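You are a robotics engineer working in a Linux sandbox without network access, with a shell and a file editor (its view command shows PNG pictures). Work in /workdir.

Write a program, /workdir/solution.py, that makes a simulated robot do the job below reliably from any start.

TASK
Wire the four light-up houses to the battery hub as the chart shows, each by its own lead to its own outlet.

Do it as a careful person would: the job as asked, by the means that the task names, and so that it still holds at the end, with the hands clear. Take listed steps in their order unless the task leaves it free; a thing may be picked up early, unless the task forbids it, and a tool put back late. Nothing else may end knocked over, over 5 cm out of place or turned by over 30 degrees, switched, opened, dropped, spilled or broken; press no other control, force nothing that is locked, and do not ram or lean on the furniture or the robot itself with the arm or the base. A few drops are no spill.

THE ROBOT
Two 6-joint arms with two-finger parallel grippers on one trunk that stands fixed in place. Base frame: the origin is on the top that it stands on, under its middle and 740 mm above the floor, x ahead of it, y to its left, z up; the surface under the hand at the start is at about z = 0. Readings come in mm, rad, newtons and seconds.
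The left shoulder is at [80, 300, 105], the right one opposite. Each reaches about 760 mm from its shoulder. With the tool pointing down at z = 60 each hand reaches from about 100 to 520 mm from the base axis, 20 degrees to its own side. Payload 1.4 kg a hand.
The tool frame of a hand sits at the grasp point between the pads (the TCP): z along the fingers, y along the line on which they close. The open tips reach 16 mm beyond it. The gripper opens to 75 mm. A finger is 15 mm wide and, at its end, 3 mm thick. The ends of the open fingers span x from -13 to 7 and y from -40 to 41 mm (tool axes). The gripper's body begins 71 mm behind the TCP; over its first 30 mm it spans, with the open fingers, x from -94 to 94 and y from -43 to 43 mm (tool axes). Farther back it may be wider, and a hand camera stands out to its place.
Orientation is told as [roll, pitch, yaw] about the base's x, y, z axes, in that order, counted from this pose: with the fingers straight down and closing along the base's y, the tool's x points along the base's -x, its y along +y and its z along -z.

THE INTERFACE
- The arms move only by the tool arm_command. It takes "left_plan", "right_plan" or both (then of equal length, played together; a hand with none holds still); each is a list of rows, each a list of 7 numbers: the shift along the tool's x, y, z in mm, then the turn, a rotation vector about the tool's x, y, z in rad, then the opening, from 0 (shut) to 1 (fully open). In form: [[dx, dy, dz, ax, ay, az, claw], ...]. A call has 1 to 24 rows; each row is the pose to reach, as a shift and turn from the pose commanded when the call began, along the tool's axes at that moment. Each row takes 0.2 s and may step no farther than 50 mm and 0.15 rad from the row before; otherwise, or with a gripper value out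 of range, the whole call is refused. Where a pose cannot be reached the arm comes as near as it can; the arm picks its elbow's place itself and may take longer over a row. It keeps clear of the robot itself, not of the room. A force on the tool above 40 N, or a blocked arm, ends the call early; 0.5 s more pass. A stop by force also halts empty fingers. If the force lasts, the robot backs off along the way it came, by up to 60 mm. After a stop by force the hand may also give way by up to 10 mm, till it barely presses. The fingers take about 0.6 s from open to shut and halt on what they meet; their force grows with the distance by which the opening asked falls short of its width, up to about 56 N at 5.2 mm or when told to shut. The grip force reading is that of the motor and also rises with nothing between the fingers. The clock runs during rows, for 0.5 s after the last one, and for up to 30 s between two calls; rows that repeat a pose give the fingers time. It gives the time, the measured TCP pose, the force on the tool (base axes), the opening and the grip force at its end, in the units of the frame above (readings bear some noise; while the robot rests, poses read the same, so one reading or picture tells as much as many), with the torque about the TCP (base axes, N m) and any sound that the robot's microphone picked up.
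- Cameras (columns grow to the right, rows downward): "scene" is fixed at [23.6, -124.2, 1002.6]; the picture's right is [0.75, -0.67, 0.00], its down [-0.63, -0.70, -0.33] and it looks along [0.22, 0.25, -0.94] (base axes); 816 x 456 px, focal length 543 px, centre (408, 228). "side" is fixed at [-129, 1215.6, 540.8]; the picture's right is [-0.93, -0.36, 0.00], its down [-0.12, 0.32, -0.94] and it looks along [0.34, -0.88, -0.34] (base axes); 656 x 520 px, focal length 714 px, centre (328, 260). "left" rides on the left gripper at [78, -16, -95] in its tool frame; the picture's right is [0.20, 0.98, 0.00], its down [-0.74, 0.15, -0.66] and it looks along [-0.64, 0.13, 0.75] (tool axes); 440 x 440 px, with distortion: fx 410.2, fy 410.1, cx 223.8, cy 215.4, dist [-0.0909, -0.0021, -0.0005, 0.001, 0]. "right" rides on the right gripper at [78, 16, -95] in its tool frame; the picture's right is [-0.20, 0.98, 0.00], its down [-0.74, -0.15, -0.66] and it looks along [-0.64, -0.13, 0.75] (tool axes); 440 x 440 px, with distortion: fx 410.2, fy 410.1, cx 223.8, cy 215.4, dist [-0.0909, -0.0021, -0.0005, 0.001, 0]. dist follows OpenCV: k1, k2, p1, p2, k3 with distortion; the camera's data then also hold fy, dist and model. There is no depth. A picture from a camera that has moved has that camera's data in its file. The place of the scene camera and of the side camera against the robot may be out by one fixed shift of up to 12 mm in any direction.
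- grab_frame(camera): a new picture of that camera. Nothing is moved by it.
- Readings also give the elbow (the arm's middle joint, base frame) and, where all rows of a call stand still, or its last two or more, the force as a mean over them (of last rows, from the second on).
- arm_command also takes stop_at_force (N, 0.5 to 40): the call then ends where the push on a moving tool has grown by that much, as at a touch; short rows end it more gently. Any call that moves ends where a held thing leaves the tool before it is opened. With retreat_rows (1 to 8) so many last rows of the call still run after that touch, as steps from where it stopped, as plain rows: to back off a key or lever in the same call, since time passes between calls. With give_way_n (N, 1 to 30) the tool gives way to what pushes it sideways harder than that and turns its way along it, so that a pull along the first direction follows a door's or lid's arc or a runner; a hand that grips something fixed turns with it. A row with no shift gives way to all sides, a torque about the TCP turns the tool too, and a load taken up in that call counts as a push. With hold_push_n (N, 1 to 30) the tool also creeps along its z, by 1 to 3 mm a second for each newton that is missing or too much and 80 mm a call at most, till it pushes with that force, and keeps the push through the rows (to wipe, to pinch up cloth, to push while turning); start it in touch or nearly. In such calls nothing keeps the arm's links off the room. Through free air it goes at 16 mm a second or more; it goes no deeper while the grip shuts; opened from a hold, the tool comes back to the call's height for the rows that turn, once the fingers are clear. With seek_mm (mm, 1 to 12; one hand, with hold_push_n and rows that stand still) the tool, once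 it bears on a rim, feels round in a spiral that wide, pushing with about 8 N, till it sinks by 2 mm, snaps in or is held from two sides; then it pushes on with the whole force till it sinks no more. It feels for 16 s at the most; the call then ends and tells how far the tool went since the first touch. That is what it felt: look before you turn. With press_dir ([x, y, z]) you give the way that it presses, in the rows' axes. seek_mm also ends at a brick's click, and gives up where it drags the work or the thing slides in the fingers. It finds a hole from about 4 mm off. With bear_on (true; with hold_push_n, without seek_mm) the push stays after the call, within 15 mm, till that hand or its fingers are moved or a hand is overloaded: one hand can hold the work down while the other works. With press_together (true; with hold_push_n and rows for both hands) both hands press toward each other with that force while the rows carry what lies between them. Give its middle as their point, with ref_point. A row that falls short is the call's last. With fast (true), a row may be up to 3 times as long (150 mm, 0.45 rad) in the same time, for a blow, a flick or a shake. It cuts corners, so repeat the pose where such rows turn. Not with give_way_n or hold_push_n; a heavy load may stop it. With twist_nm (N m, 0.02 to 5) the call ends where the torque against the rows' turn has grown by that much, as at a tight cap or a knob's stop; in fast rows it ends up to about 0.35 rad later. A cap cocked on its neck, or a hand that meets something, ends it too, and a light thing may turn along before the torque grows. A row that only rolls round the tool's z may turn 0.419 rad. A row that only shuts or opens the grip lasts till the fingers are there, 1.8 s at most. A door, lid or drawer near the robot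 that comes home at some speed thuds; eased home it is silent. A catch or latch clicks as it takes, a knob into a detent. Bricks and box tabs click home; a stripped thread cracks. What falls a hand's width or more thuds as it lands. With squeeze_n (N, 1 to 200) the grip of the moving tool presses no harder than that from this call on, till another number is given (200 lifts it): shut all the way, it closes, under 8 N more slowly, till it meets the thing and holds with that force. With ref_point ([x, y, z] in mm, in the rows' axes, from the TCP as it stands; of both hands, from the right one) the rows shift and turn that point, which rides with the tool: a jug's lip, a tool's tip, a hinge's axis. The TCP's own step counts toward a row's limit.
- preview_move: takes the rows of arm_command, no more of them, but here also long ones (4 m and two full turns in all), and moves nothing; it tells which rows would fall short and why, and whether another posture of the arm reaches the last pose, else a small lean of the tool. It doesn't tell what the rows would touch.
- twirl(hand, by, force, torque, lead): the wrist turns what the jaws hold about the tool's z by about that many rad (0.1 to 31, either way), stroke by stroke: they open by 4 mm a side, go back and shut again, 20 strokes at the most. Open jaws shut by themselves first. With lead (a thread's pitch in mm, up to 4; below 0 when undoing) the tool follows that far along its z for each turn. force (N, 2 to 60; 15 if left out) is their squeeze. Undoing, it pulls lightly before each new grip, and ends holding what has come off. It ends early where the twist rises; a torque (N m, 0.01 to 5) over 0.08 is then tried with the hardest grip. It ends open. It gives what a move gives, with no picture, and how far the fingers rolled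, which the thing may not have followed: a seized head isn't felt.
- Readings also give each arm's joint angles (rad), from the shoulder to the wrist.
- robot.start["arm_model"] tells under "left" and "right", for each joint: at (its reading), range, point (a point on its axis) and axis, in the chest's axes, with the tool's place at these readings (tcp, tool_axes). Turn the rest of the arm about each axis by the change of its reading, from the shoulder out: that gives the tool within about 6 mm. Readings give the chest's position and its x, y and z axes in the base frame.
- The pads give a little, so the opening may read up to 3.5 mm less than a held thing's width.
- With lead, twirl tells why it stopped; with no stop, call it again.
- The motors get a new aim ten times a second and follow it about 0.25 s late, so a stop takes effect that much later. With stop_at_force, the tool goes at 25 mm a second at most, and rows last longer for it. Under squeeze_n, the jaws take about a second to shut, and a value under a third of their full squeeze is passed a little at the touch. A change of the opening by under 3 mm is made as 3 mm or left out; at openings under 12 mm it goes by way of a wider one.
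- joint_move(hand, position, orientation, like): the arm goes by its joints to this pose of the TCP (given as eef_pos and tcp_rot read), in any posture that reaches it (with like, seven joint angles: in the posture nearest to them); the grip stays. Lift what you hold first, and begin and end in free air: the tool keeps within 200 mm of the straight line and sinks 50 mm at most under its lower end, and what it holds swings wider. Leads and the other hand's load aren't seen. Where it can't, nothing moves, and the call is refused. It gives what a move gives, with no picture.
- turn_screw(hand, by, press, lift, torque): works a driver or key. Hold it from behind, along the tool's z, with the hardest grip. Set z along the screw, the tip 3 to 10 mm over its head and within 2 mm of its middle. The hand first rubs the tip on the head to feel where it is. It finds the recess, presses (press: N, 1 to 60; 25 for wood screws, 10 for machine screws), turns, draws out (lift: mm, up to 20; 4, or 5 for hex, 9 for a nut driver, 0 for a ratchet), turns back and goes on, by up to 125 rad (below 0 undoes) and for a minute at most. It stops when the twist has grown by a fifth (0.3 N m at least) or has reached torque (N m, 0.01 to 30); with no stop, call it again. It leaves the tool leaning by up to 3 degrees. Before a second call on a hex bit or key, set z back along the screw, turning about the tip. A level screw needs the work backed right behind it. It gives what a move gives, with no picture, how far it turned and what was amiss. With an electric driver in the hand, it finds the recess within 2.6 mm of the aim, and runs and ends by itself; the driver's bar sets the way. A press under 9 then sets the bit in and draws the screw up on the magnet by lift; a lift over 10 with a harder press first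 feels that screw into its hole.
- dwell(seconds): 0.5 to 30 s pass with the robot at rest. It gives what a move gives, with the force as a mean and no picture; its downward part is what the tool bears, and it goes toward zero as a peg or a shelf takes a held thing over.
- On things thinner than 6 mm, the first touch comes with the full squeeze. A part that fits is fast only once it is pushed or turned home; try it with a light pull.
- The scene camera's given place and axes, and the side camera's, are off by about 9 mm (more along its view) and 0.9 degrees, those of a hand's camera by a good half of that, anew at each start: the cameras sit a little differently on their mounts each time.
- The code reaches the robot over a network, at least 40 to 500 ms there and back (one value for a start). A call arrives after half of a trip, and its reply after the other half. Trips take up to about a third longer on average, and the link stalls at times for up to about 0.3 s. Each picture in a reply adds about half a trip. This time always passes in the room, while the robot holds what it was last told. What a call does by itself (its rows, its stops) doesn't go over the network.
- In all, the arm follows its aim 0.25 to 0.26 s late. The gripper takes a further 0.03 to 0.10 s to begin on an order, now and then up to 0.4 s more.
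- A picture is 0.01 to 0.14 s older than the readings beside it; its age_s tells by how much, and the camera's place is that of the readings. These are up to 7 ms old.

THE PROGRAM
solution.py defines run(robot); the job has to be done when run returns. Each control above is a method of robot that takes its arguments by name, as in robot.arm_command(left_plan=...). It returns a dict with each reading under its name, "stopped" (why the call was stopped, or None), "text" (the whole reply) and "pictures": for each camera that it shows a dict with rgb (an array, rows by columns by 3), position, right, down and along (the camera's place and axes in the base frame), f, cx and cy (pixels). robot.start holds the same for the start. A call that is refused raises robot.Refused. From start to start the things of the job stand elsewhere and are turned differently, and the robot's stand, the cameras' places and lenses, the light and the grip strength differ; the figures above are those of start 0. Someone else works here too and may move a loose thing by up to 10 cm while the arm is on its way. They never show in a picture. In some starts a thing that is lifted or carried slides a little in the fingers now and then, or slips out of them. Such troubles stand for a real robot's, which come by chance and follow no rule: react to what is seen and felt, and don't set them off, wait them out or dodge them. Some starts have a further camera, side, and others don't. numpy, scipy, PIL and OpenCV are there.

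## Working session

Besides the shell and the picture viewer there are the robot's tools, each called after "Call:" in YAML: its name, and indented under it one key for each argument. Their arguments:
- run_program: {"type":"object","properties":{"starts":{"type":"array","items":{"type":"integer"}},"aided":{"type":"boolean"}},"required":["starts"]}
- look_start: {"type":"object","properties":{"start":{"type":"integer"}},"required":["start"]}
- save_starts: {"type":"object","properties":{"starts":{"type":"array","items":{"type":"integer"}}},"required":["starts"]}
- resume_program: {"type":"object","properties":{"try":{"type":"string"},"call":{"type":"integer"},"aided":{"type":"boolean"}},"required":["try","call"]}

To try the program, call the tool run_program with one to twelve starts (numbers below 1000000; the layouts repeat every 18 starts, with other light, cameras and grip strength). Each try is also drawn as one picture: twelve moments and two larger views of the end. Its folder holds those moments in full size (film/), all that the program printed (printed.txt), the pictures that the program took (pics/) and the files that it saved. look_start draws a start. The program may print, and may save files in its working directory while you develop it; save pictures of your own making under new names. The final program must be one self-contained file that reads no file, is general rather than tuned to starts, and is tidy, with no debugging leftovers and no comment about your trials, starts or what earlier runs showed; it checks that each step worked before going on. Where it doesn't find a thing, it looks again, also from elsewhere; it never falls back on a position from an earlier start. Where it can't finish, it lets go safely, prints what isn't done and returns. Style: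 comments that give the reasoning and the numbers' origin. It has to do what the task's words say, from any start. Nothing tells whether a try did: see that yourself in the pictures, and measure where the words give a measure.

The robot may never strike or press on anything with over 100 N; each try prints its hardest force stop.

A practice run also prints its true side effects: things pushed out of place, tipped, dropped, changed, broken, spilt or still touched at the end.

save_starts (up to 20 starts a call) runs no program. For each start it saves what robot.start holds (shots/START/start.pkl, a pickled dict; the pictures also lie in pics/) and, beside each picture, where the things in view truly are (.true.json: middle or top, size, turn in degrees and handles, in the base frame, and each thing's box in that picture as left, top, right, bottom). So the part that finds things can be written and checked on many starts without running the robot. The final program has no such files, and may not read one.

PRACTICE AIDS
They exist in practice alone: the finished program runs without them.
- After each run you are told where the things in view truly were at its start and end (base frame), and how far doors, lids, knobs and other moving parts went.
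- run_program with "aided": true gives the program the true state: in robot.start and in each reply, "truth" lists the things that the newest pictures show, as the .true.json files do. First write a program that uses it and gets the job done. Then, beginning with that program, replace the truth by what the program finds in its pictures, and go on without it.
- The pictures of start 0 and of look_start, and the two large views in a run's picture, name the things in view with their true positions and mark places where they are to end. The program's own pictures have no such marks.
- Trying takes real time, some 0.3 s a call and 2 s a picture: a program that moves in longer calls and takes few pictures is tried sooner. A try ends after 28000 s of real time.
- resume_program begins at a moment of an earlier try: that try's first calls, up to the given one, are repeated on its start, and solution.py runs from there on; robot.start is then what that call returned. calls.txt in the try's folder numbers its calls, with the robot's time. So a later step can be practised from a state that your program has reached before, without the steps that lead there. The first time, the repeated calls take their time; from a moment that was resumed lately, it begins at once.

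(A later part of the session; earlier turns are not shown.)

```bash
cd /workdir && cat parts/h_job.py
```

```text
# ---------------------------------------------------------------- the wiring

class Grip:
    """A way to take a plug by its flanks, or a cord. The fingers tilt toward the pin
    (or, turned, toward the cord) and may lean aside to keep off a plinth."""
    PLUG_IN_TILT = 0.5      # less, and the fingers' beaks meet the house; more, and the camera nears the table

    def __init__(self, tilt, turned=False, lean=0.0, opening=34, deeper=0):
        # The fingertips end by the body's middle, their lowest corner 3.6 mm over the table: above the cords.
        up = 16 * np.cos(tilt) + max(7 * np.sin(tilt), -3 * np.sin(tilt)) - 3.9 + 12 * abs(lean) - deeper
        hand = hand_pose([2 * np.cos(tilt) - 16 * np.sin(tilt) - 1.6, 0, up], 0, tilt)
        self.facing = Pose(R=rot(Z * np.pi * turned))
        self.tool = self.facing @ Pose(R=rot(X * lean)) @ hand
        self.held = (self.facing @ hand).inv()      # the pads roll the plug square to them
        self.tilt, self.turned, self.opening = tilt, turned, opening
        self.plugs_in = tilt == self.PLUG_IN_TILT and not turned
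        self.cost = 3 * abs(lean) + (34 - opening) / 16 + (self.PLUG_IN_TILT - tilt) + 0.9 * turned
        self.name = f"tilt {tilt} turned {turned} lean {lean} open {opening}"  # DEBUG

    def on(self, plug, up=0, along=0):
        return (plug @ Pose(X * along) @ self.tool).moved(Z * up)

    def over(self, plug):
        """From here the camera has the plug just above the fingertips."""
        return self.on(plug, 42).moved(-30 * self.tilt * (plug @ self.facing).R[:, 0])


# Close to an arm's base, the hand has to lean away from it.
GRIPS = [Grip(tilt, turned, lean, opening) for tilt in (0.5, 0.3, 0.1, -0.15, -0.35) for turned in (False, True)
         for lean, opening in ((0, 34), (0, 26), (-0.15, 26), (0.15, 26), (-0.3, 26), (0.3, 26))]
PLAIN_GRIP = GRIPS[0]
# A cord lies lower than a plug's middle, so that these bring the fingertips down to the table.
CORD_GRIPS = [Grip(tilt, turned, 0, 17) for tilt in (0.3, 0.1, 0.5, -0.2) for turned in (False, True)]
# A hard push or pull, row by row, as parts of its peak; a longer one would count as a blocked arm.
PULSE = np.array([0.3, 0.5, 0.75, 0.95, 1, 0.8, 0.5, 0.25, 0.1, 0.1])


class Job:
    """Chooses and carries out the steps. Costs rank the options; 1 is about a step that is a little awkward."""

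    def __init__(self, robot):
        self.room = Room()
        self.hands = Hands(robot, self.room)
        self.held = None            # a held plug's pose in the tool's frame
        self.order = []             # the leads in the order of wiring
        self.lead = None            # the one whose turn it is
        self.colour = None          # the one in hand, or about to be
        self.last_seen = None       # its plug's pose when it last lay on the table
        self.tries = 0              # since a plug went in
        self.clearings = {}         # by colour: moves to make way for this lead
        self.failures = []          # the arm and its pose for each grip that came to nothing
        self.chance = np.random.default_rng(0)

    # ---- looking

    def survey(self):
        """Makes sure of the hands' cameras, then finds the sockets and reads the chart."""
        for arm in self.hands.arms:
            with contextlib.suppress(Trouble):      # clear of the table, and bent enough to go anywhere
                arm.move(Pose(arm.pose.p + [-30, 0, 35], rot(-Y * 0.25) @ arm.pose.R))
            for retry in range(4):
                if arm.eye is None:
                    arm.move(hand_pose(arm.kin.base + [250, -60 * retry * np.sign(arm.kin.base[1]), 140], 0, 0.15))
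                    arm.find_camera()
            if arm.eye is None:
                raise Trouble(f"the {arm.side} camera does not show the fingers")
        self.hands.park(self.hands.arms[1])
        self.hands.busy = self.hands.arms[0]
        find_fixtures(self.hands, self.room)
        read_chart(self.hands, self.room)

    def sight(self, view, fixture, guess):
        """The fit of a fixture in this view."""
        fit = fit_shape(view, fixture.shape, guess, spread_of([3, 3, 3, 0.02, 0.02, 0.02]), (8, 6, 4, 3, 2, 2))
        if fit.support < 0.8:
            fits = search(view, fixture.shape, [guess.moved(Y * y) for y in (-10, 10)])
            fits = [f for f in fits if norm(f.pose.p - guess.p) < 35]
            fit = max([fit] + fits, key=lambda f: f.support * min(f.count, 60))
        taken = [(fit.pose @ s.home).at(part) for s in self.room.sockets if s.fixture is fixture and s.filled
                 for part in (PLUG_BODY, PLUG_BOOT)]
        fit = fit_shape(view.hiding(taken, 3), fixture.shape, fit.pose, spread_of([3] * 3 + [0.03] * 3), (3, 2, 2))
        log("    sight", show(fit.pose), round(fit.support, 2), fit.count)
        if fit.support < 0.62 or fit.count < 30:
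            raise Trouble("a socket could not be made out")
        return fit

    def check_hold(self, arm, view, fresh=False):
        """Is the plug still held, and how? The pads fix its y, its roll and its yaw."""
        if not 11.5 < arm.width < 15.5:
            raise Trouble(f"the {self.colour} plug is not held well: the fingers are {arm.width:.1f} mm apart")
        shape, guess = held_shape(self.colour, view.tool), view.tool @ self.held
        known = fit_shape(view.whole, shape, guess, spread_of([0.1] * 3 + [0.002] * 3), (2,))
        best = known
        if fresh or known.support < 0.75:
            free = spread_of([3, 0.15, 3, 0.03, 0.08, 0.015], guess.R)
            best = fit_shape(view.whole, shape, guess, free, (6, 4, 3, 2, 2))
            if best.support < 0.7:
                begins = [guess @ Pose([x, 0, z], rot(Y * pitch))
                          for x, z, pitch in itertools.product((-5, 0, 5), (-3, 0, 3), (-0.25, 0, 0.25))]
                best = max([best] + [fit_shape(view.whole, shape, b, free, (6, 4, 3, 2, 2)) for b in begins],
                           key=lambda fit: fit.support)
        # A white plug before a white plinth shows few edges: only a clearly better fit means that it slid.
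        if fresh or best.support > known.support + 0.15:
            self.held = view.tool.inv() @ best.pose
        log("    hold", show(PLAIN_GRIP.tool @ self.held), "w", arm.width, "known", round(known.support, 2), "best", round(best.support, 2), best.count, when=best is not known)

    def inspect(self, view, socket, guess):
        """Sees from the free hand whether a plug is in the socket and how deep;
        gives its pose and the fixture's fit."""
        fixture = self.sight(view, socket.fixture, guess)
        seat = fixture.pose @ socket.home
        along = spread_of([2, 0.5, 0.5, 0.05, 0.02, 0.02], seat.R)
        fit = max((fit_shape(view, seated_shape(socket.colour), seat @ Pose(-X * out), along, (4, 3, 2, 2))
                   for out in (0, 3.5, 7)), key=lambda f: f.support)
        inside = sample(view.likeness(socket.colour), view.project(fit.pose.at(box((-12, -4, 3), (8, 4, 7))))).mean()
        socket.filled = fit.support > 0.45 and inside > 0.4
        socket.depth = PIN_LENGTH + (seat.inv() @ fit.pose).p[0] if socket.filled else 0.0
        socket.checked = True
        log("  inspect", socket.colour, socket.name, show(seat.inv() @ fit.pose), "support", round(fit.support, 2), fit.count, "inside", round(float(inside), 2))
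        return fit.pose, fixture

    # ---- choosing

    def room_for(self, arm, grip, plug, but=None):
        """The clearance of this grip on a plug at this pose; very low if the arm
        cannot reach it, and 15 mm farther."""
        poses = [grip.on(plug), grip.over(plug)]
        outward = level(arm.kin.base, arm.kin.bearing(plug.p)).R[:, 0]
        if any(arm.kin.solve(pose.moved(15 * outward))[1] < 0.12 for pose in poses):
            return -99
        clearance = self.hands.clearance(arm, grip.opening, but)
        return min(clearance(pose) for pose in poses)

    def sockets_for(self, arm, colour):
        return [s for s in self.room.open_sockets(colour) if arm.kin.solve(PLAIN_GRIP.on(s.seat))[1] > 0.15]

    def resting_place(self, arm, held, start, but=None, taken=()):
        """A spot and a heading at which this hand can lay a plug down, and a hand that
        reaches its socket can take it up with the plain grip. A plug that only makes
        way for another lead may do without the latter, but has to get clear."""
        room, colour = self.room, self.colour
        spots, costs = room.parking(colour, start, self.order[:self.order.index(colour)])
        costs += sum(room.crowding(c, spots) * (0.4 if c == colour else 1.4) for c in COLOURS)
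        costs += sum(20 * (distances(spots, place.p) < 45) for place in taken)
        if taken:       # no farther than need be, with the cord in tow
            costs += distances(spots, taken[-1].p) / 50
        if colour != self.lead:
            costs += 20 * (room.exposure([self.lead], spots) > 0.35)
        seats = np.array([s.seat.p for s in room.open_sockets(colour)])
        takers = [a for a in self.hands.arms if self.sockets_for(a, colour)]
        options = []
        for spot, cost in zip(spots[costs < 20], costs[costs < 20]):
            bearings = np.array([a.kin.bearing(spot) for a in takers if norm(spot - a.kin.base) < 460])
            for heading in np.arange(-6, 7) * 0.3:
                # The plain grip works up to 1.3 rad off an arm's bearing, and the cord turns a plug back by up to 0.6.
                awkward = max(0, abs(wrap(heading - bearings)).min(initial=np.pi) - 0.7)
                turning = 0.4 * abs(wrap(heading - start.heading)) + awkward * (1.5 if colour == self.lead else 0.3)
                options.append((cost + distances(seats, spot).min() / 300 + turning + 0.5 * self.whim(),
                                level(spot, heading)))
        clearance = self.hands.clearance(arm, 34, but)
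        makeshift, limit = None, np.inf if colour == self.lead or taken else 6.5
        for cost, place in cheapest_first(options):
            if cost > limit:
                break
            hand = place @ held.inv()
            if clearance(hand) > 10 and arm.kin.solve(hand)[1] > 0.15 and arm.kin.solve(hand.moved(Z * 60))[1] > 0.05:
                if any(norm(place.p - a.kin.base) < 460 and all(
                        self.room_for(a, PLAIN_GRIP, place @ Pose(R=rot(Z * turn)), but) > 8 for turn in (-0.35, 0.35))
                        for a in takers):
                    return place
                if makeshift is None and colour != self.lead and self.room_for(arm, PLAIN_GRIP, place, but) > 15:
                    makeshift, limit = place, cost + 0.7
        return makeshift

    def choose(self, plugs):
        """Of one lead's plugs the one to take next, the hand, the grip and the socket;
        no socket if the plug is to be laid down again."""
        options, room = [], self.room
        if self.colour == self.lead and self.tries < 6:      # others are better drawn out by their cords first
            free = [p for p in plugs if not p.covered and not room.overhung(p.pose.p, 40)]
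        else:
            free = [p for p in plugs if not p.covered] or plugs
        for plug, arm, grip in itertools.product(free, self.hands.arms, GRIPS):
            clearance = self.room_for(arm, grip, plug.pose, plug)
            if clearance < -1:
                continue
            # A stretched arm is the less exact.
            cost = (grip.cost + 0.5 * max(0, 5 - clearance) + max(0, norm(plug.pose.p - arm.kin.base) - 460) / 40
                    + room.before_row(plug.pose.p) / 150 + 0.2 * (arm is not self.hands.busy)
                    + 2 * self.whim() + 2.5 * self.failed_before(arm, grip.on(plug.pose)))
            options.append((cost + 3, plug, arm, grip, None))
            for socket in self.sockets_for(arm, plug.colour) if grip.plugs_in and plug.colour == self.lead else []:
                # The lead's other plug should neither end up under this one nor be dragged along.
                apart = np.array([norm((socket.seat.at(-X * 15) - p.pose.p)[:2]) for p in plugs if p is not plug])
                upset = sum(4 * ramp(apart, 55, 25) + 2 * ramp(apart, 280, 440))
                far = norm(socket.seat.p - plug.pose.p) / 400 + norm(socket.seat.p - arm.kin.base) / 200
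                options.append((cost + far - 2 + upset, plug, arm, grip, socket))
        for _, plug, arm, grip, socket in cheapest_first(options)[:25 if self.colour == self.lead else 8]:
            if socket or self.resting_place(arm, grip.held, plug.pose, plug):
                log("CHOOSE", plug.colour, plug.pose.p.round(), round(np.degrees(plug.pose.heading)), arm.side, grip.name, socket and socket.name, round(_, 1))
                return plug, arm, grip, socket
        log("NOTE no grip", [(p.pose.p.round(), round(np.degrees(p.pose.heading))) for p in plugs])
        return None

    def whim(self):
        """A chance cost that grows with the vain tries, so that they are not just repeated."""
        return max(0, self.tries - 2) * self.chance.random()

    def failed_before(self, arm, pose):
        """How many grips much like this one have come to nothing."""
        return sum(np.exp(-(norm(pose.p - other.p) / 20) ** 2 - (norm(rotvec(pose.R @ other.R.T)) / 0.4) ** 2)
                   for hand, other in self.failures if hand is arm)

    @contextlib.contextmanager
    def trying(self, arm, pose):
        try:
            yield
        except Trouble:
            self.failures.append((arm, pose))
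            raise

    # ---- handling

    def close_on(self, arm, grip, pose, locate, but=None, landing=0, leeway=5, squeeze=200):
        """From over a plug or a cord, goes down round it by sight and shuts the fingers.
        If they land off a plug's middle, they comb along it from there. Gives its pose."""
        def go(up, along, opening, enough):
            nonlocal pose
            for _ in range(4):
                if self.hands.clearance(arm, opening, but)(grip.on(pose, up, along)) < -4:
                    raise Trouble(f"there is no room for the fingers by the {self.colour} plug")
                goal = grip.on(pose, up, along)
                arm.move(goal, 60, opening)
                held_back = norm((goal.p - arm.pose.p)[:2]) > 5
                seen = locate(arm.look(), pose)
                # One fit is 2 mm off along the view, so fits are blended unless the thing has moved.
                pose = pose.toward(seen, 0.6 if norm(seen.p - pose.p) < 6 else 1)
                miss = pose.R.T @ (grip.on(pose, up, along).p - arm.pose.p)
                log("   down", up, along, "miss", miss.round(1), np.degrees(rotvec(pose.R.T @ grip.on(pose).R @ arm.pose.R.T @ pose.R)).round(1))
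                if (abs(miss) < enough).all():
                    return
                up += 1.2 * held_back       # a fingertip that rubs on the table holds the soft wrist back
            if miss[2] < -leeway or abs(miss[0]) > enough[0] + leeway:
< truncated lines 245-408 >
...he plug so that it follows.
            costs = (abs(distances(spots, pose.p) - 110) / 20 + 2 * covered
                     - (distances(spots, path[-1].p) - norm(pose.p - path[-1].p)) / 30)
            for socket in room.sockets:
                if socket.colour == colour and socket.filled:       # the rest of the cord has to stay slack
                    costs += 99 * (distances(spots, socket.seat.p) > CORD_LENGTH - 100 - back * CORD_STEP)
            cost = back / 10 + sum(room.crowding(c, pose.p[None])[0] * (1 if c == colour else 3) for c in COLOURS)
            options += [(cost + costs[k] + self.whim(), pose, spots[k]) for k in costs.argsort()[:6] if costs[k] < 50]
        for (_, pose, spot), grip, arm in itertools.product(cheapest_first(options), CORD_GRIPS, self.hands.arms):
            if (self.failed_before(arm, grip.on(pose)) < 0.3 and self.room_for(arm, grip, pose) > 4
                    and self.room_for(arm, grip, Pose(spot + Z * 15, pose.R)) > 4):
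                return pose, spot, arm, grip
        return None

    def draw_out(self):
        """Pinches the lead's cord near such a plug and drags that into the open."""
        def locate(view, pose):
            found, score = on_cord(view, colour, pose, 9.6, 0.4)
            log("     cord", found.p.round(1), round(np.degrees(found.heading)), round(score, 2))
            return found if score > 0.3 else pose

        room, colour, known = self.room, self.lead, self.room.loose(self.lead)
        for path in self.cord_paths():
            if self.tries % 5 and any(p not in known for p in room.loose(colour)):
                return      # the plug has turned up on the way, or elsewhere than it was thought to lie
            pinch = self.choose_pinch(path)
            if pinch:
                break
        else:
            room.forget(colour)
            hunt(self.hands, room, colour, 99, None, 0.7 * np.sin(2 * self.tries))
            raise Trouble(f"no hand can get at the {colour} cord")
        pose, spot, arm, grip = pinch
        log("CHOOSE cord", colour, "end", path[-1].p.round(), "at", pose.p.round(), "to", spot, arm.side, grip.name)
        with self.trying(arm, grip.on(pose)):
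            self.hands.travel(arm, grip.over(pose), 26)
            pose, score = on_cord(arm.look(), colour, pose, 16, 0.5)
            if score < 0.3:
                raise Trouble(f"the {colour} cord is not where it seemed to be")
            # Held this lightly, the cord slips before it tears.
            pose = self.close_on(arm, grip, pose, locate, leeway=9, squeeze=8)
        log("NOTE pinched", arm.width)
        room.stirred()
        room.forget(colour)
        self.last_seen = Pose((path[-1].p + pose.p) / 2)
        if arm.width < 0.3:     # on a cord the pads read 1 mm apart
            raise Trouble(f"the fingers missed the {colour} cord")
        arm.shift(Z * 20, 60)
        arm.carry(grip.on(Pose(spot + Z * 10, pose.R)))
        self.let_go(arm, 17)

    def plug_in(self, arm, socket):
        """Lines the pin up by sight, feels it in lightly and pushes it home."""
        def goal(gap, offset=0):
            return fixture @ socket.home @ Pose(-X * (gap + PIN_LENGTH) + offset) @ self.held.inv()

        fixture, aside = socket.fixture.pose, np.zeros(3)
        self.hands.travel(arm, goal(65, Z * 45))
        self.check_carried(arm)
        for attempt in range(6):
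            if self.hands.clearance(arm, 14, socket)(socket.seat @ self.held.inv()) < -3:
                raise Trouble(f"the {socket.colour} plug sits askew in the fingers")
            # It comes down close to the face: from behind, it would sweep a cord that arches there into the gap.
            for step, (gap, up) in enumerate([(20, 35)] * (attempt == 0) + [(16, 0)] + [(5, 0)] * 6):
                arm.move(goal(gap, Z * up + aside), 150 if up else 60)
                fixture, tip = self.pin_tip(arm, socket, fixture)
                astray = norm((tip - aside)[1:])
                if gap == 5 and (astray < 0.5 + 0.1 * step or astray > 15):
                    break
            if astray > 5:
                break
            since, seat = arm.q, fixture @ socket.home @ Pose(aside)
            self.press(arm, seat, since, [(-3, 0), (-2, 0), (-1, 0), (-1, 0), (0, 0), (1, 1), (2, 1.5), (3, 2), (3, 2),
                                          (3, 2), (4, 3), (5, 4), (6.5, 5.5), (8, 7), (8, 7), (8, 7)])
            tip = self.pin_tip(arm, socket, fixture)[1]
            # On the face beside the socket the pin reads 3 mm aside or more. A taut cord lets it sink less far.
            if norm(tip[1:]) < 2.5 and tip[0] > (PIN_ENTERED if norm(tip[1:]) > 1 else 1):
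                return self.push_home(arm, socket, fixture, since)
            log("NOTE missed", tip.round(1))
            # The socket takes the pin from 2.4 mm off. Aim against the miss; where none shows, try round about.
            miss = tip[1:] if norm(tip[1:]) > 1.5 else 4 * np.array([np.sin(2.4 * attempt), np.cos(2.4 * attempt)])
            aside = np.r_[0, np.clip(0.5 * aside[1:] - 0.45 * miss, -2.5, 2.5)]
        arm.move(goal(40), 80)
        raise Trouble(f"the {socket.colour} plug did not find {socket.name}")

    def pin_tip(self, arm, socket, fixture):
        """The fixture's pose, and the place of the held plug's tip from the socket's mouth."""
        view = arm.look()
        self.check_hold(arm, view)
        plug = view.tool @ self.held
        fixture = self.sight(view.hiding([plug.at(part) for part in (PLUG_BODY, PLUG_PIN, PLUG_BOOT)], 3),
                             socket.fixture, fixture).pose
        tip = ((fixture @ socket.home).inv() @ plug).at(X * PIN_TIP) - X * PLUG_FRONT
        log("   tip", tip.round(1), np.degrees(rotvec(((fixture @ socket.home).inv() @ plug).R)).round(1))
        return fixture, tip

    def press(self, arm, seat, since, rows, way=X):
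        """Each row: how deep to aim the pin, and with what force; way is the force's, in the seat's frame."""
        aims = [arm.bent(seat @ Pose(X * (depth - PIN_LENGTH)) @ self.held.inv(), seat.R @ way * force,
                         seat.at(X * PLUG_FRONT), since) for depth, force in rows]
        try:
            arm.play(aims)
        except Trouble:
            pass        # the arm takes a hard push for a block and eases off; the picture tells how far it got

    def push_home(self, arm, socket, fixture, since):
        """With the pin in the socket's mouth: short pushes, each harder, until it is home."""
        socket.filled, socket.pushes = True, socket.pushes + 1
        try:
            for peak in (30, 36, 42):
                self.press(arm, fixture @ socket.home, since, [(PIN_LENGTH, force) for force in peak * PULSE])
                log("   pushed", peak)
                if self.pin_tip(arm, socket, fixture)[1][0] > PIN_HOME:
                    break
        finally:
            self.let_go(arm)
        view = arm.look()
        self.hands.calibration.learn(view, socket.fixture, self.inspect(view, socket, fixture)[1])
        socket.checked = False
        if socket.depth < PIN_HOME:
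            raise Trouble(f"the {socket.colour} plug is not home in {socket.name}")
        self.tries = 0

    def pull_out(self, arm, socket, fixture):
        """Tells whether the held plug came out. The soft arm springs back as it does, so the pulls
        are no harder than need be, and slant up from the table."""
        self.room.stirred()
        for peak in (14, 18, 23, 29, 36):
            self.press(arm, fixture @ socket.home, arm.q, [(-15, force) for force in peak * PULSE], 0.5 * Z - X)
            log("NOTE pulled", peak)
            if self.pin_tip(arm, socket, fixture)[1][0] < 0:
                socket.filled, socket.depth = False, 0.0
                return True
        return False

    def push_again(self, socket):
        """Takes hold of a plug that sticks in its socket but is not home. If three pushes have
        not done it, a cord is pinched behind it, and it is plugged in anew."""
        def locate(view, _):
            nonlocal fixture
            pose, fit = self.inspect(view, socket, fixture)
            fixture = fit.pose
            return pose

        self.colour, fixture = socket.colour, socket.fixture.pose
        arm = min(self.hands.arms, key=lambda a: norm(socket.seat.p - a.kin.base))
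        self.hands.travel(arm, PLAIN_GRIP.over(socket.seat), PLAIN_GRIP.opening, socket)
        pose = locate(arm.look(), socket.seat)
        if socket.filled:
            self.last_seen = pose = self.close_on(arm, PLAIN_GRIP, pose, locate, socket)
            self.take_hold(arm, PLAIN_GRIP, pose)
            fixture = self.pin_tip(arm, socket, fixture)[0]
            if socket.pushes in (3, 6) and self.pull_out(arm, socket, fixture):
                self.plug_in(arm, socket)
            else:
                self.push_home(arm, socket, fixture, arm.kin.solve(arm.pose.moved(-X * 5), arm.q)[0])

    # ---- the whole job

    def free_hand(self):
        """After a setback: lays down what is still held, and gets the fingers off the table."""
        arm = self.hands.busy
        if self.held is not None and 11.5 < arm.width < 15.5 and arm.pose.p[2] > 35:
            if self.room.before_row(arm.pose.p) < 60:       # the pin may stick in a socket
                arm.shift(-X * (70 - self.room.before_row(arm.pose.p)), 80)
            with contextlib.suppress(Trouble):
                if not self.check_carried(arm) & self.room.anchored():
                    return self.lay_down(arm)
            if self.held is not None and arm.width > 11.5:      # then it goes down where it is
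                arm.shift(Z * (PLUG_HALF + 3 - (arm.pose @ self.held).p[2]), 60, False)
        if self.held is not None:
            self.last_seen = arm.pose @ self.held
        if self.held is not None or (arm and arm.pose.p[2] < 50):
            self.let_go(arm)
        if arm:
            self.hands.uncorner(arm)

    def move_one_plug(self):
        """One lead is finished before the next is begun, and the others' plugs are
        first moved from where its cord will lie: so the leads don't tangle."""
        room = self.room
        colours = [c for c in COLOURS if room.open_sockets(c)]
        if self.lead not in colours or self.tries > 8:
            for colour in colours:
                hunt(self.hands, room, colour, 4)
            order = sorted(room.lead_order(colours), key=lambda c: c == self.lead)
            self.order = [c for c in COLOURS if c not in colours] + order
            self.lead, self.last_seen, self.tries, self.clearings = order[0], None, 0, dict.fromkeys(COLOURS, 0)
        if self.last_seen:
            hunt(self.hands, room, self.colour, 3, self.last_seen.p * [1, 1, 0], 0.7 * np.sin(2 * self.tries))
        self.last_seen = choice = None
        # The last lead to be wired is moved first, so that it lies lowest.
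        for self.colour in self.order[:self.order.index(self.lead):-1]:
            in_way = [p for p in room.loose(self.colour) if room.exposure([self.lead], [p.pose.p])[0] > 0.5]
            if in_way and self.clearings[self.colour] < 4:
                choice = self.choose(in_way)
                self.clearings[self.colour] += 1 if choice else 2
                if choice:
                    break
        else:
            self.colour = self.lead
            hunt(self.hands, room, self.lead, 3, None, 0.7 * np.sin(2 * self.tries))
            self.tries += 1
            choice = self.choose(room.loose(self.lead)) if self.tries % 5 else None
        for arm in self.hands.arms:
            arm.give = 14 + 4 * max(0, self.tries - 1)      # a cord that winds round others may need a few newtons
        if choice is None:
            return self.draw_out()
        plug, arm, grip, socket = choice
        self.pick(arm, plug, grip)
        if socket:
            self.plug_in(arm, socket)
        elif self.held is not None:
            self.lay_down(arm)

    def check_fixture(self, fixture, turn):
        """Looks from above at how deep the plugs sit in the hub or in a house."""
        sockets = [s for s in self.room.sockets if s.fixture is fixture]
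        view = self.hands.look_at(np.mean([s.seat.p for s in sockets], axis=0), 220, (0.15, 0.3, 0.45),
                                  fixture.pose.heading, turn, 0.3)
        if view is None:
            raise Trouble("there is no place to look at a socket from")
        for socket in sockets:
            self.inspect(view, socket, fixture.pose)
            socket.pushes *= socket.filled

    def wire(self):
        """Takes one step after another, until all plugs were seen home or setbacks pile up with no gain."""
        sockets, setbacks, most = self.room.sockets, 0, 0
        for _ in range(250):
            try:
                self.free_hand()
                shallow = [s for s in sockets if s.shallow and s.pushes < 10]
                emptied = [s for s in sockets if s.pushes and not s.filled]
                if shallow and setbacks % 4 < 3:
                    self.push_again(shallow[0])
                elif emptied:       # a plug that droops in the socket is hard to see from the side
                    self.check_fixture(emptied[0].fixture, 0.3 * np.sin(2 * setbacks))
                elif not all(s.filled for s in sockets):
                    self.move_one_plug()
                elif not all(s.checked for s in sockets):
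                    self.check_fixture(min((s.fixture for s in sockets if not s.checked), key=lambda f: f.pose.p[1]),
                                       0.3 * np.sin(2 * setbacks))
                elif shallow:
                    self.push_again(shallow[0])
                else:
                    return
            except (Trouble, np.linalg.LinAlgError) as trouble:     # a fit to a poor picture may be singular
                print("setback:", trouble)
                log("SETBACK", trouble)
                setbacks += 1
            home = sum(s.depth >= PIN_HOME for s in sockets)
            if home > most:
                setbacks, most = 0, home
            if setbacks > 50:
                return

    def finish(self):
        """Leaves the hands empty and clear of the work, and tells how far the job got."""
        for _ in range(3):
            try:
                self.free_hand()
                if self.hands.busy:
                    self.hands.park(self.hands.busy)
            except Trouble as trouble:
                print("setback:", trouble)
        undone = [f"{s.colour} lead to {s.name}" for s in self.room.sockets if s.shallow or not s.filled]
        if undone or not self.room.sockets:
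            print("not done:", ", ".join(undone) or "no lead is wired")
        else:
            print("all eight plugs are home")


def run(robot):
    job = Job(robot)
    try:
        job.survey()
        job.wire()
    except Trouble as trouble:
        print("gave up:", trouble)
    finally:
        job.finish()
```

```bash
cd /workdir && sed -n 243,412p parts/h_job.py
```

```text
                up += 1.2 * held_back       # a fingertip that rubs on the table holds the soft wrist back
            if miss[2] < -leeway or abs(miss[0]) > enough[0] + leeway:
                raise Trouble(f"the fingers do not get down by the {self.colour} lead")
            if miss[2] < -2.5:      # they rest on something, and are not to scrape over it
                arm.move(arm.pose, learn=False)

        # Still above the plug, the fingers are centred, lest one come down on it.
        go(19, landing, max(grip.opening, 26), [4, max(1.5, (grip.opening - 22) / 4), 4])
        if landing:
            go(0, landing, grip.opening, [4, 3, 1.5])
        go(0, 0, grip.opening, [2, 3.5, 1.4])
        arm.fingers(0, squeeze_n=squeeze)
        return pose

    def take_hold(self, arm, grip, pose):
        """Sees how the plug that lay at this pose sits between the shut fingers."""
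        self.held = Pose((arm.pose.inv() @ pose).p * [1, 0, 1], grip.held.R)
        self.check_hold(arm, arm.look(), True)

    def pick(self, arm, plug, grip):
        """Takes a plug up from the table, with no other lead hanging on it."""
        def locate(view, pose):
            fit = fit_plug(view, plug.colour, pose)
            if fit.rating < 0.7:
                fit = max([fit] + [f for f in find_plugs(view, plug.colour) if norm(f.pose.p - pose.p) < 15
                                   and abs(wrap(f.pose.heading - pose.heading)) < 1], key=lambda f: f.rating)
            log("     fit", fit.pose.p.round(1), round(np.degrees(fit.pose.heading)), round(float(fit.rating), 2), fit.count)
            if fit.count < 25:      # the fingers hide it
                return pose
            if fit.rating < 0.4:
                raise Trouble(f"the {plug.colour} plug is no longer where it was")
            return unrolled(fit.pose)

        over = grip.over(plug.pose)
        wide = self.hands.clearance(arm, 75, plug)(over) > 5        # open fingers hide less
        with self.trying(arm, grip.on(plug.pose)):
            self.hands.travel(arm, over, 75 if wide else max(grip.opening, 26), plug)
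        view = arm.look()
        self.last_seen = plug.pose
        if plug not in self.room.note(view):
            self.room.drop(plug)
            raise Trouble(f"the {plug.colour} plug is no longer where it was")
        if self.room_for(arm, grip, plug.pose, plug) < -3:
            raise Trouble(f"the {plug.colour} plug needs another grip")
        if not plug.covered and own_lead_near(view, plug.colour, plug.pose):
            plug.covered = True
            raise Trouble(f"the {plug.colour} lead lies over its own plug")
        self.room.drop(plug)
        clearance = self.hands.clearance(arm, grip.opening)

        def within_reach(pose):
            return clearance(pose) > -1 and arm.kin.solve(pose, arm.q)[1] > 0.1

        # The fingertips cover 20 mm of the plug's length; they land where no cord crosses.
        cords = crossings(view, plug.colour, plug.pose)
        landing = min((at for at in (0, -5, 5, -10, 10, -15, 15, -20)
                       if at == 0 or within_reach(grip.on(plug.pose, 0, at))),
                      key=lambda at: ramp(abs(cords - at), 12, 6).sum() + abs(at) / 15 + self.whim())
        log("NOTE cords", cords, "landing", landing, when=len(cords))
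        with self.trying(arm, grip.on(plug.pose)):
            # A hard squeeze may wedge a rolled plug against the table, so it is lifted off that first.
            pose = self.close_on(arm, grip, plug.pose, locate, landing=landing, squeeze=15)
            self.room.stirred()
            log("   gentle", arm.width)
            # Its cord's twist may hold it up on an edge. The pads then stick on its corners, 19 mm apart;
            # leaning one way or the other, they meet its faces.
            for leaning in (Grip(grip.tilt, grip.turned, lean, 26, 4) for lean in (0.45, -0.45)):
                if arm.width > 17.5 and within_reach(leaning.on(pose)) and within_reach(leaning.on(pose, 19)):
                    arm.fingers(30)
                    arm.shift(Z * 16, 60)
                    pose = self.close_on(arm, leaning, pose, locate, landing=landing, squeeze=15)
                    log("NOTE leaned", leaning.name, arm.width)
            held = arm.pose.inv() @ pose
            arm.shift(Z * 4, 40, False)
            arm.fingers(0, squeeze_n=200)
            self.take_hold(arm, grip, arm.pose @ held)
            if self.held.inv().at([2, 0, 16])[2] > PLUG_HALF - 1.5:     # the fingertips' middle
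                raise Trouble(f"the {plug.colour} plug is held by its upper edge only")
        # Drawn back first, it comes out from under a cord or a seated plug.
        low, ahead = arm.pose, pose.R[:, 0] * [1, 1, 0]
        beneath = plug.covered or (cords > landing).any() or self.room.overhung(pose.p, 55)
        if beneath and within_reach(low.moved(-35 * ahead)):
            low = low.moved(-35 * ahead)
            arm.move(low, 80)
        arm.shift(Z * 50, 120)
        hanging = self.check_carried(arm)
        if hanging & (set(COLOURS) if self.colour == self.lead else self.room.anchored()):
            # Carried along, that cord would be drawn taut round the fingers. It hangs
            # behind them, so the plug is slid on over the table to leave it there.
            ahead *= grip.facing.R[0, 0]
            onward = list(itertools.takewhile(within_reach, (low.moved(far * ahead) for far in range(30, 81, 10))))
            log("NOTE hanging", hanging, len(onward))
            if onward:
                arm.move(low, 80, learn=False)
                arm.move(onward[-1], 60, learn=False)
                arm.shift(Z * 50, 120)
                hanging = self.check_carried(arm)
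        # When all else has failed, it may yet slide off on the way.
        if hanging & self.room.anchored() and self.tries < 7:
            raise Trouble(f"another cord hangs on the {self.colour} plug")

    def check_carried(self, arm):
        """Makes sure of the hold, and gives the leads that hang on the plug."""
        view = arm.look()
        self.check_hold(arm, view, True)
        return hanging_cords(view, self.colour, view.tool @ self.held)

    def let_go(self, arm, opening=31):
        """Takes the strain off, opens just wide enough to clear a neighbour, and rises."""
        with contextlib.suppress(Trouble):
            arm.move(arm.pose, learn=False)
        self.held = None
        arm.fingers(opening, squeeze_n=200)
        ahead = arm.pose.R[:, 2] * [1, 1, 0]
        arm.shift(Z * 48 - 35 * ahead, 100)

    def lay_down(self, arm):
        """The cord may drag the lead's other plug to the chosen spot, so the hand looks
        first, and feels whether the plug gets down to the table."""
        taken = []
        for _ in range(2):
            place = self.resting_place(arm, self.held, self.last_seen, None, taken)
            if place is None:
                break
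            log("  lay at", place.p, round(np.degrees(place.heading)))
            goal = place @ self.held.inv()
            # Coming in pin first leaves the cord trailing straight behind.
            above = goal.moved(Z * 40 - 25 * place.R[:, 0])
            self.hands.travel(arm, above)
            view = arm.look()
            self.room.note(view.hiding([(view.tool @ self.held).at(part) for part in (PLUG_BODY, PLUG_BOOT)], 8))
            taken.append(place)
            if all(norm(p.pose.p - place.p) > 32 for p in self.room.plugs):
                arm.move(goal.moved(Z * 0.5), 70, learn=False)
                log("  laid high by", (arm.pose.p - goal.p).round(1))
                # A cord under it keeps it 4 mm up, a plug 15.
                if arm.pose.p[2] < goal.p[2] + 10:
                    self.let_go(arm)
                    self.room.plugs.append(Plug(self.colour, place))
                    self.room.note(arm.look())
                    return
                arm.move(above, 100)
            log("NOTE spot taken")
        raise Trouble(f"there is no place to lay the {self.colour} plug")

    def cord_paths(self):
        """Poses along the lead's cord, toward a plug that cannot be made out or taken: followed
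        from that plug, else from the other end, else from wherever the cord was seen."""
        room, colour = self.room, self.lead
        boot = level(-X * (PIN_TIP + 8), np.pi)
        plugs = [p.pose for p in room.loose(colour)][::1 if self.tries % 2 else -1]
        for pose in [] if room.missing(colour) else plugs:
            yield follow_cord(self.hands, room, colour, pose @ boot, 200)[::-1]
        for pose in [s.seat for s in room.sockets if s.colour == colour and s.filled] + plugs:
            yield follow_cord(self.hands, room, colour, pose @ boot, CORD_LENGTH)
        cord = room.cells[(room.cords[colour] > 0.8) & (room.before_row(room.cells) > 60)]
        for point in self.chance.permutation(cord)[:2]:
            yield follow_cord(self.hands, room, colour, Pose(point), CORD_LENGTH, np.pi)

    def choose_pinch(self, path):
        """Where to pinch a cord near the end of this path, where to draw it, the hand and the grip."""
        room, colour = self.room, self.lead
        spots, options = room.open_spots(), []
        covered = room.exposure(self.order[:self.order.index(colour)], spots)
        for back, pose in list(enumerate(path[::-1]))[4:34:2]:
            # About 110 mm at a time, out of the wired leads' bows, and away from the plug so that it follows.
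            costs = (abs(distances(spots, pose.p) - 110) / 20 + 2 * covered
                     - (distances(spots, path[-1].p) - norm(pose.p - path[-1].p)) / 30)
            for socket in room.sockets:
                if socket.colour == colour and socket.filled:       # the rest of the cord has to stay slack
```

```bash
cd /workdir && mkdir -p old/parts_037 && cp parts/*.py old/parts_037/ && cat dev/stats.py && cat dev/build.py && cat dev/x_debug.py
```

```text
import sys,glob,re,collections
runs=[r for a in sys.argv[1:] for r in sorted(glob.glob(f'/workdir/runs/{a}_*'))]
tot=collections.Counter()
for r in runs:
    L=open(r+'/log.txt').read().splitlines()
    ch=[l for l in L if 'CHOOSE' in l]
    sb=[re.sub(r'red|blue|white|yellow|left|right|outlet \d|its house|[\d.]+','_',l.split('SETBACK')[1])[:60] for l in L if 'SETBACK' in l]
    c=collections.Counter(sb);tot+=collections.Counter({k:min(v,5) for k,v in c.items()})
    print(r.split('/')[-1],'t',L[-1].split()[0],'picks',len(ch),'relay',sum(' None ' in l for l in ch),'cord',sum('CHOOSE cord' in l for l in ch),'setbacks',len(sb),'taken',sum('spot taken' in l for l in L),'missed',sum('NOTE missed' in l for l in L),'hang',sum('NOTE hanging' in l for l in L),open(r+'/printed.txt').read().strip().splitlines()[-1][:40])
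for k,v in tot.most_common(): print(v,k)
import glob,sys,re
s=''.join(open(f).read() for f in sorted(glob.glob('/workdir/parts/*.py')))
if len(sys.argv)==1: s=''.join(l for l in s.splitlines(True) if not re.match(r'\s*log\(',l) and '# DEBUG' not in l)
for f in sys.argv[1:]: s+='\n\n'+open(f).read()
open('/workdir/solution.py','w').write(s.rstrip()+'\n')
compile(s,'solution.py','exec')
import pickle,time
np.set_printoptions(suppress=True,precision=2,linewidth=250)
LOG=open('log.txt','w');CLOCK=[0.0];NV=[0];VF=open('views.pkl','wb')
def log(*a,when=True):
    if when:
        s=' '.join(str(x) for x in a).replace('array','').replace('np.float64','').replace('np.int64','')
        for _ in range(4): s=s.replace('  ]',']').replace('[ ','[').replace(',  ',', ').replace('., ',',').replace('.]',']').replace('([','[').replace('])',']')
        LOG.write(f"{CLOCK[0]:5.0f} v{NV[0]-1:<3} {s}\n");LOG.flush()
def show(p): return f"{p.p.round(1)} {np.degrees(rotvec(p.R)).round(1)}"
_look,_take=Arm.look,Arm.take
def look(self):
    v=_look(self);NV[0]+=1
    pickle.dump((f"{NV[0]-1} {self.side[0]} t{CLOCK[0]:.0f}",v.rgb.clip(0,255).astype(np.uint8),v.pose.p,v.pose.R,v.tool.p,v.tool.R,v.f,v.c,v.dist,float(self.width)),VF);VF.flush()
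    return v
def take(self,r):
    CLOCK[0]=r['clock'];_take(self,r)
Arm.look,Arm.take=look,take
```

```bash
cd /workdir && python3 dev/build.py dev/x_debug.py && tail -20 solution.py | head -5
```

```text
        job.finish()


import pickle,time
np.set_printoptions(suppress=True,precision=2,linewidth=250)
```

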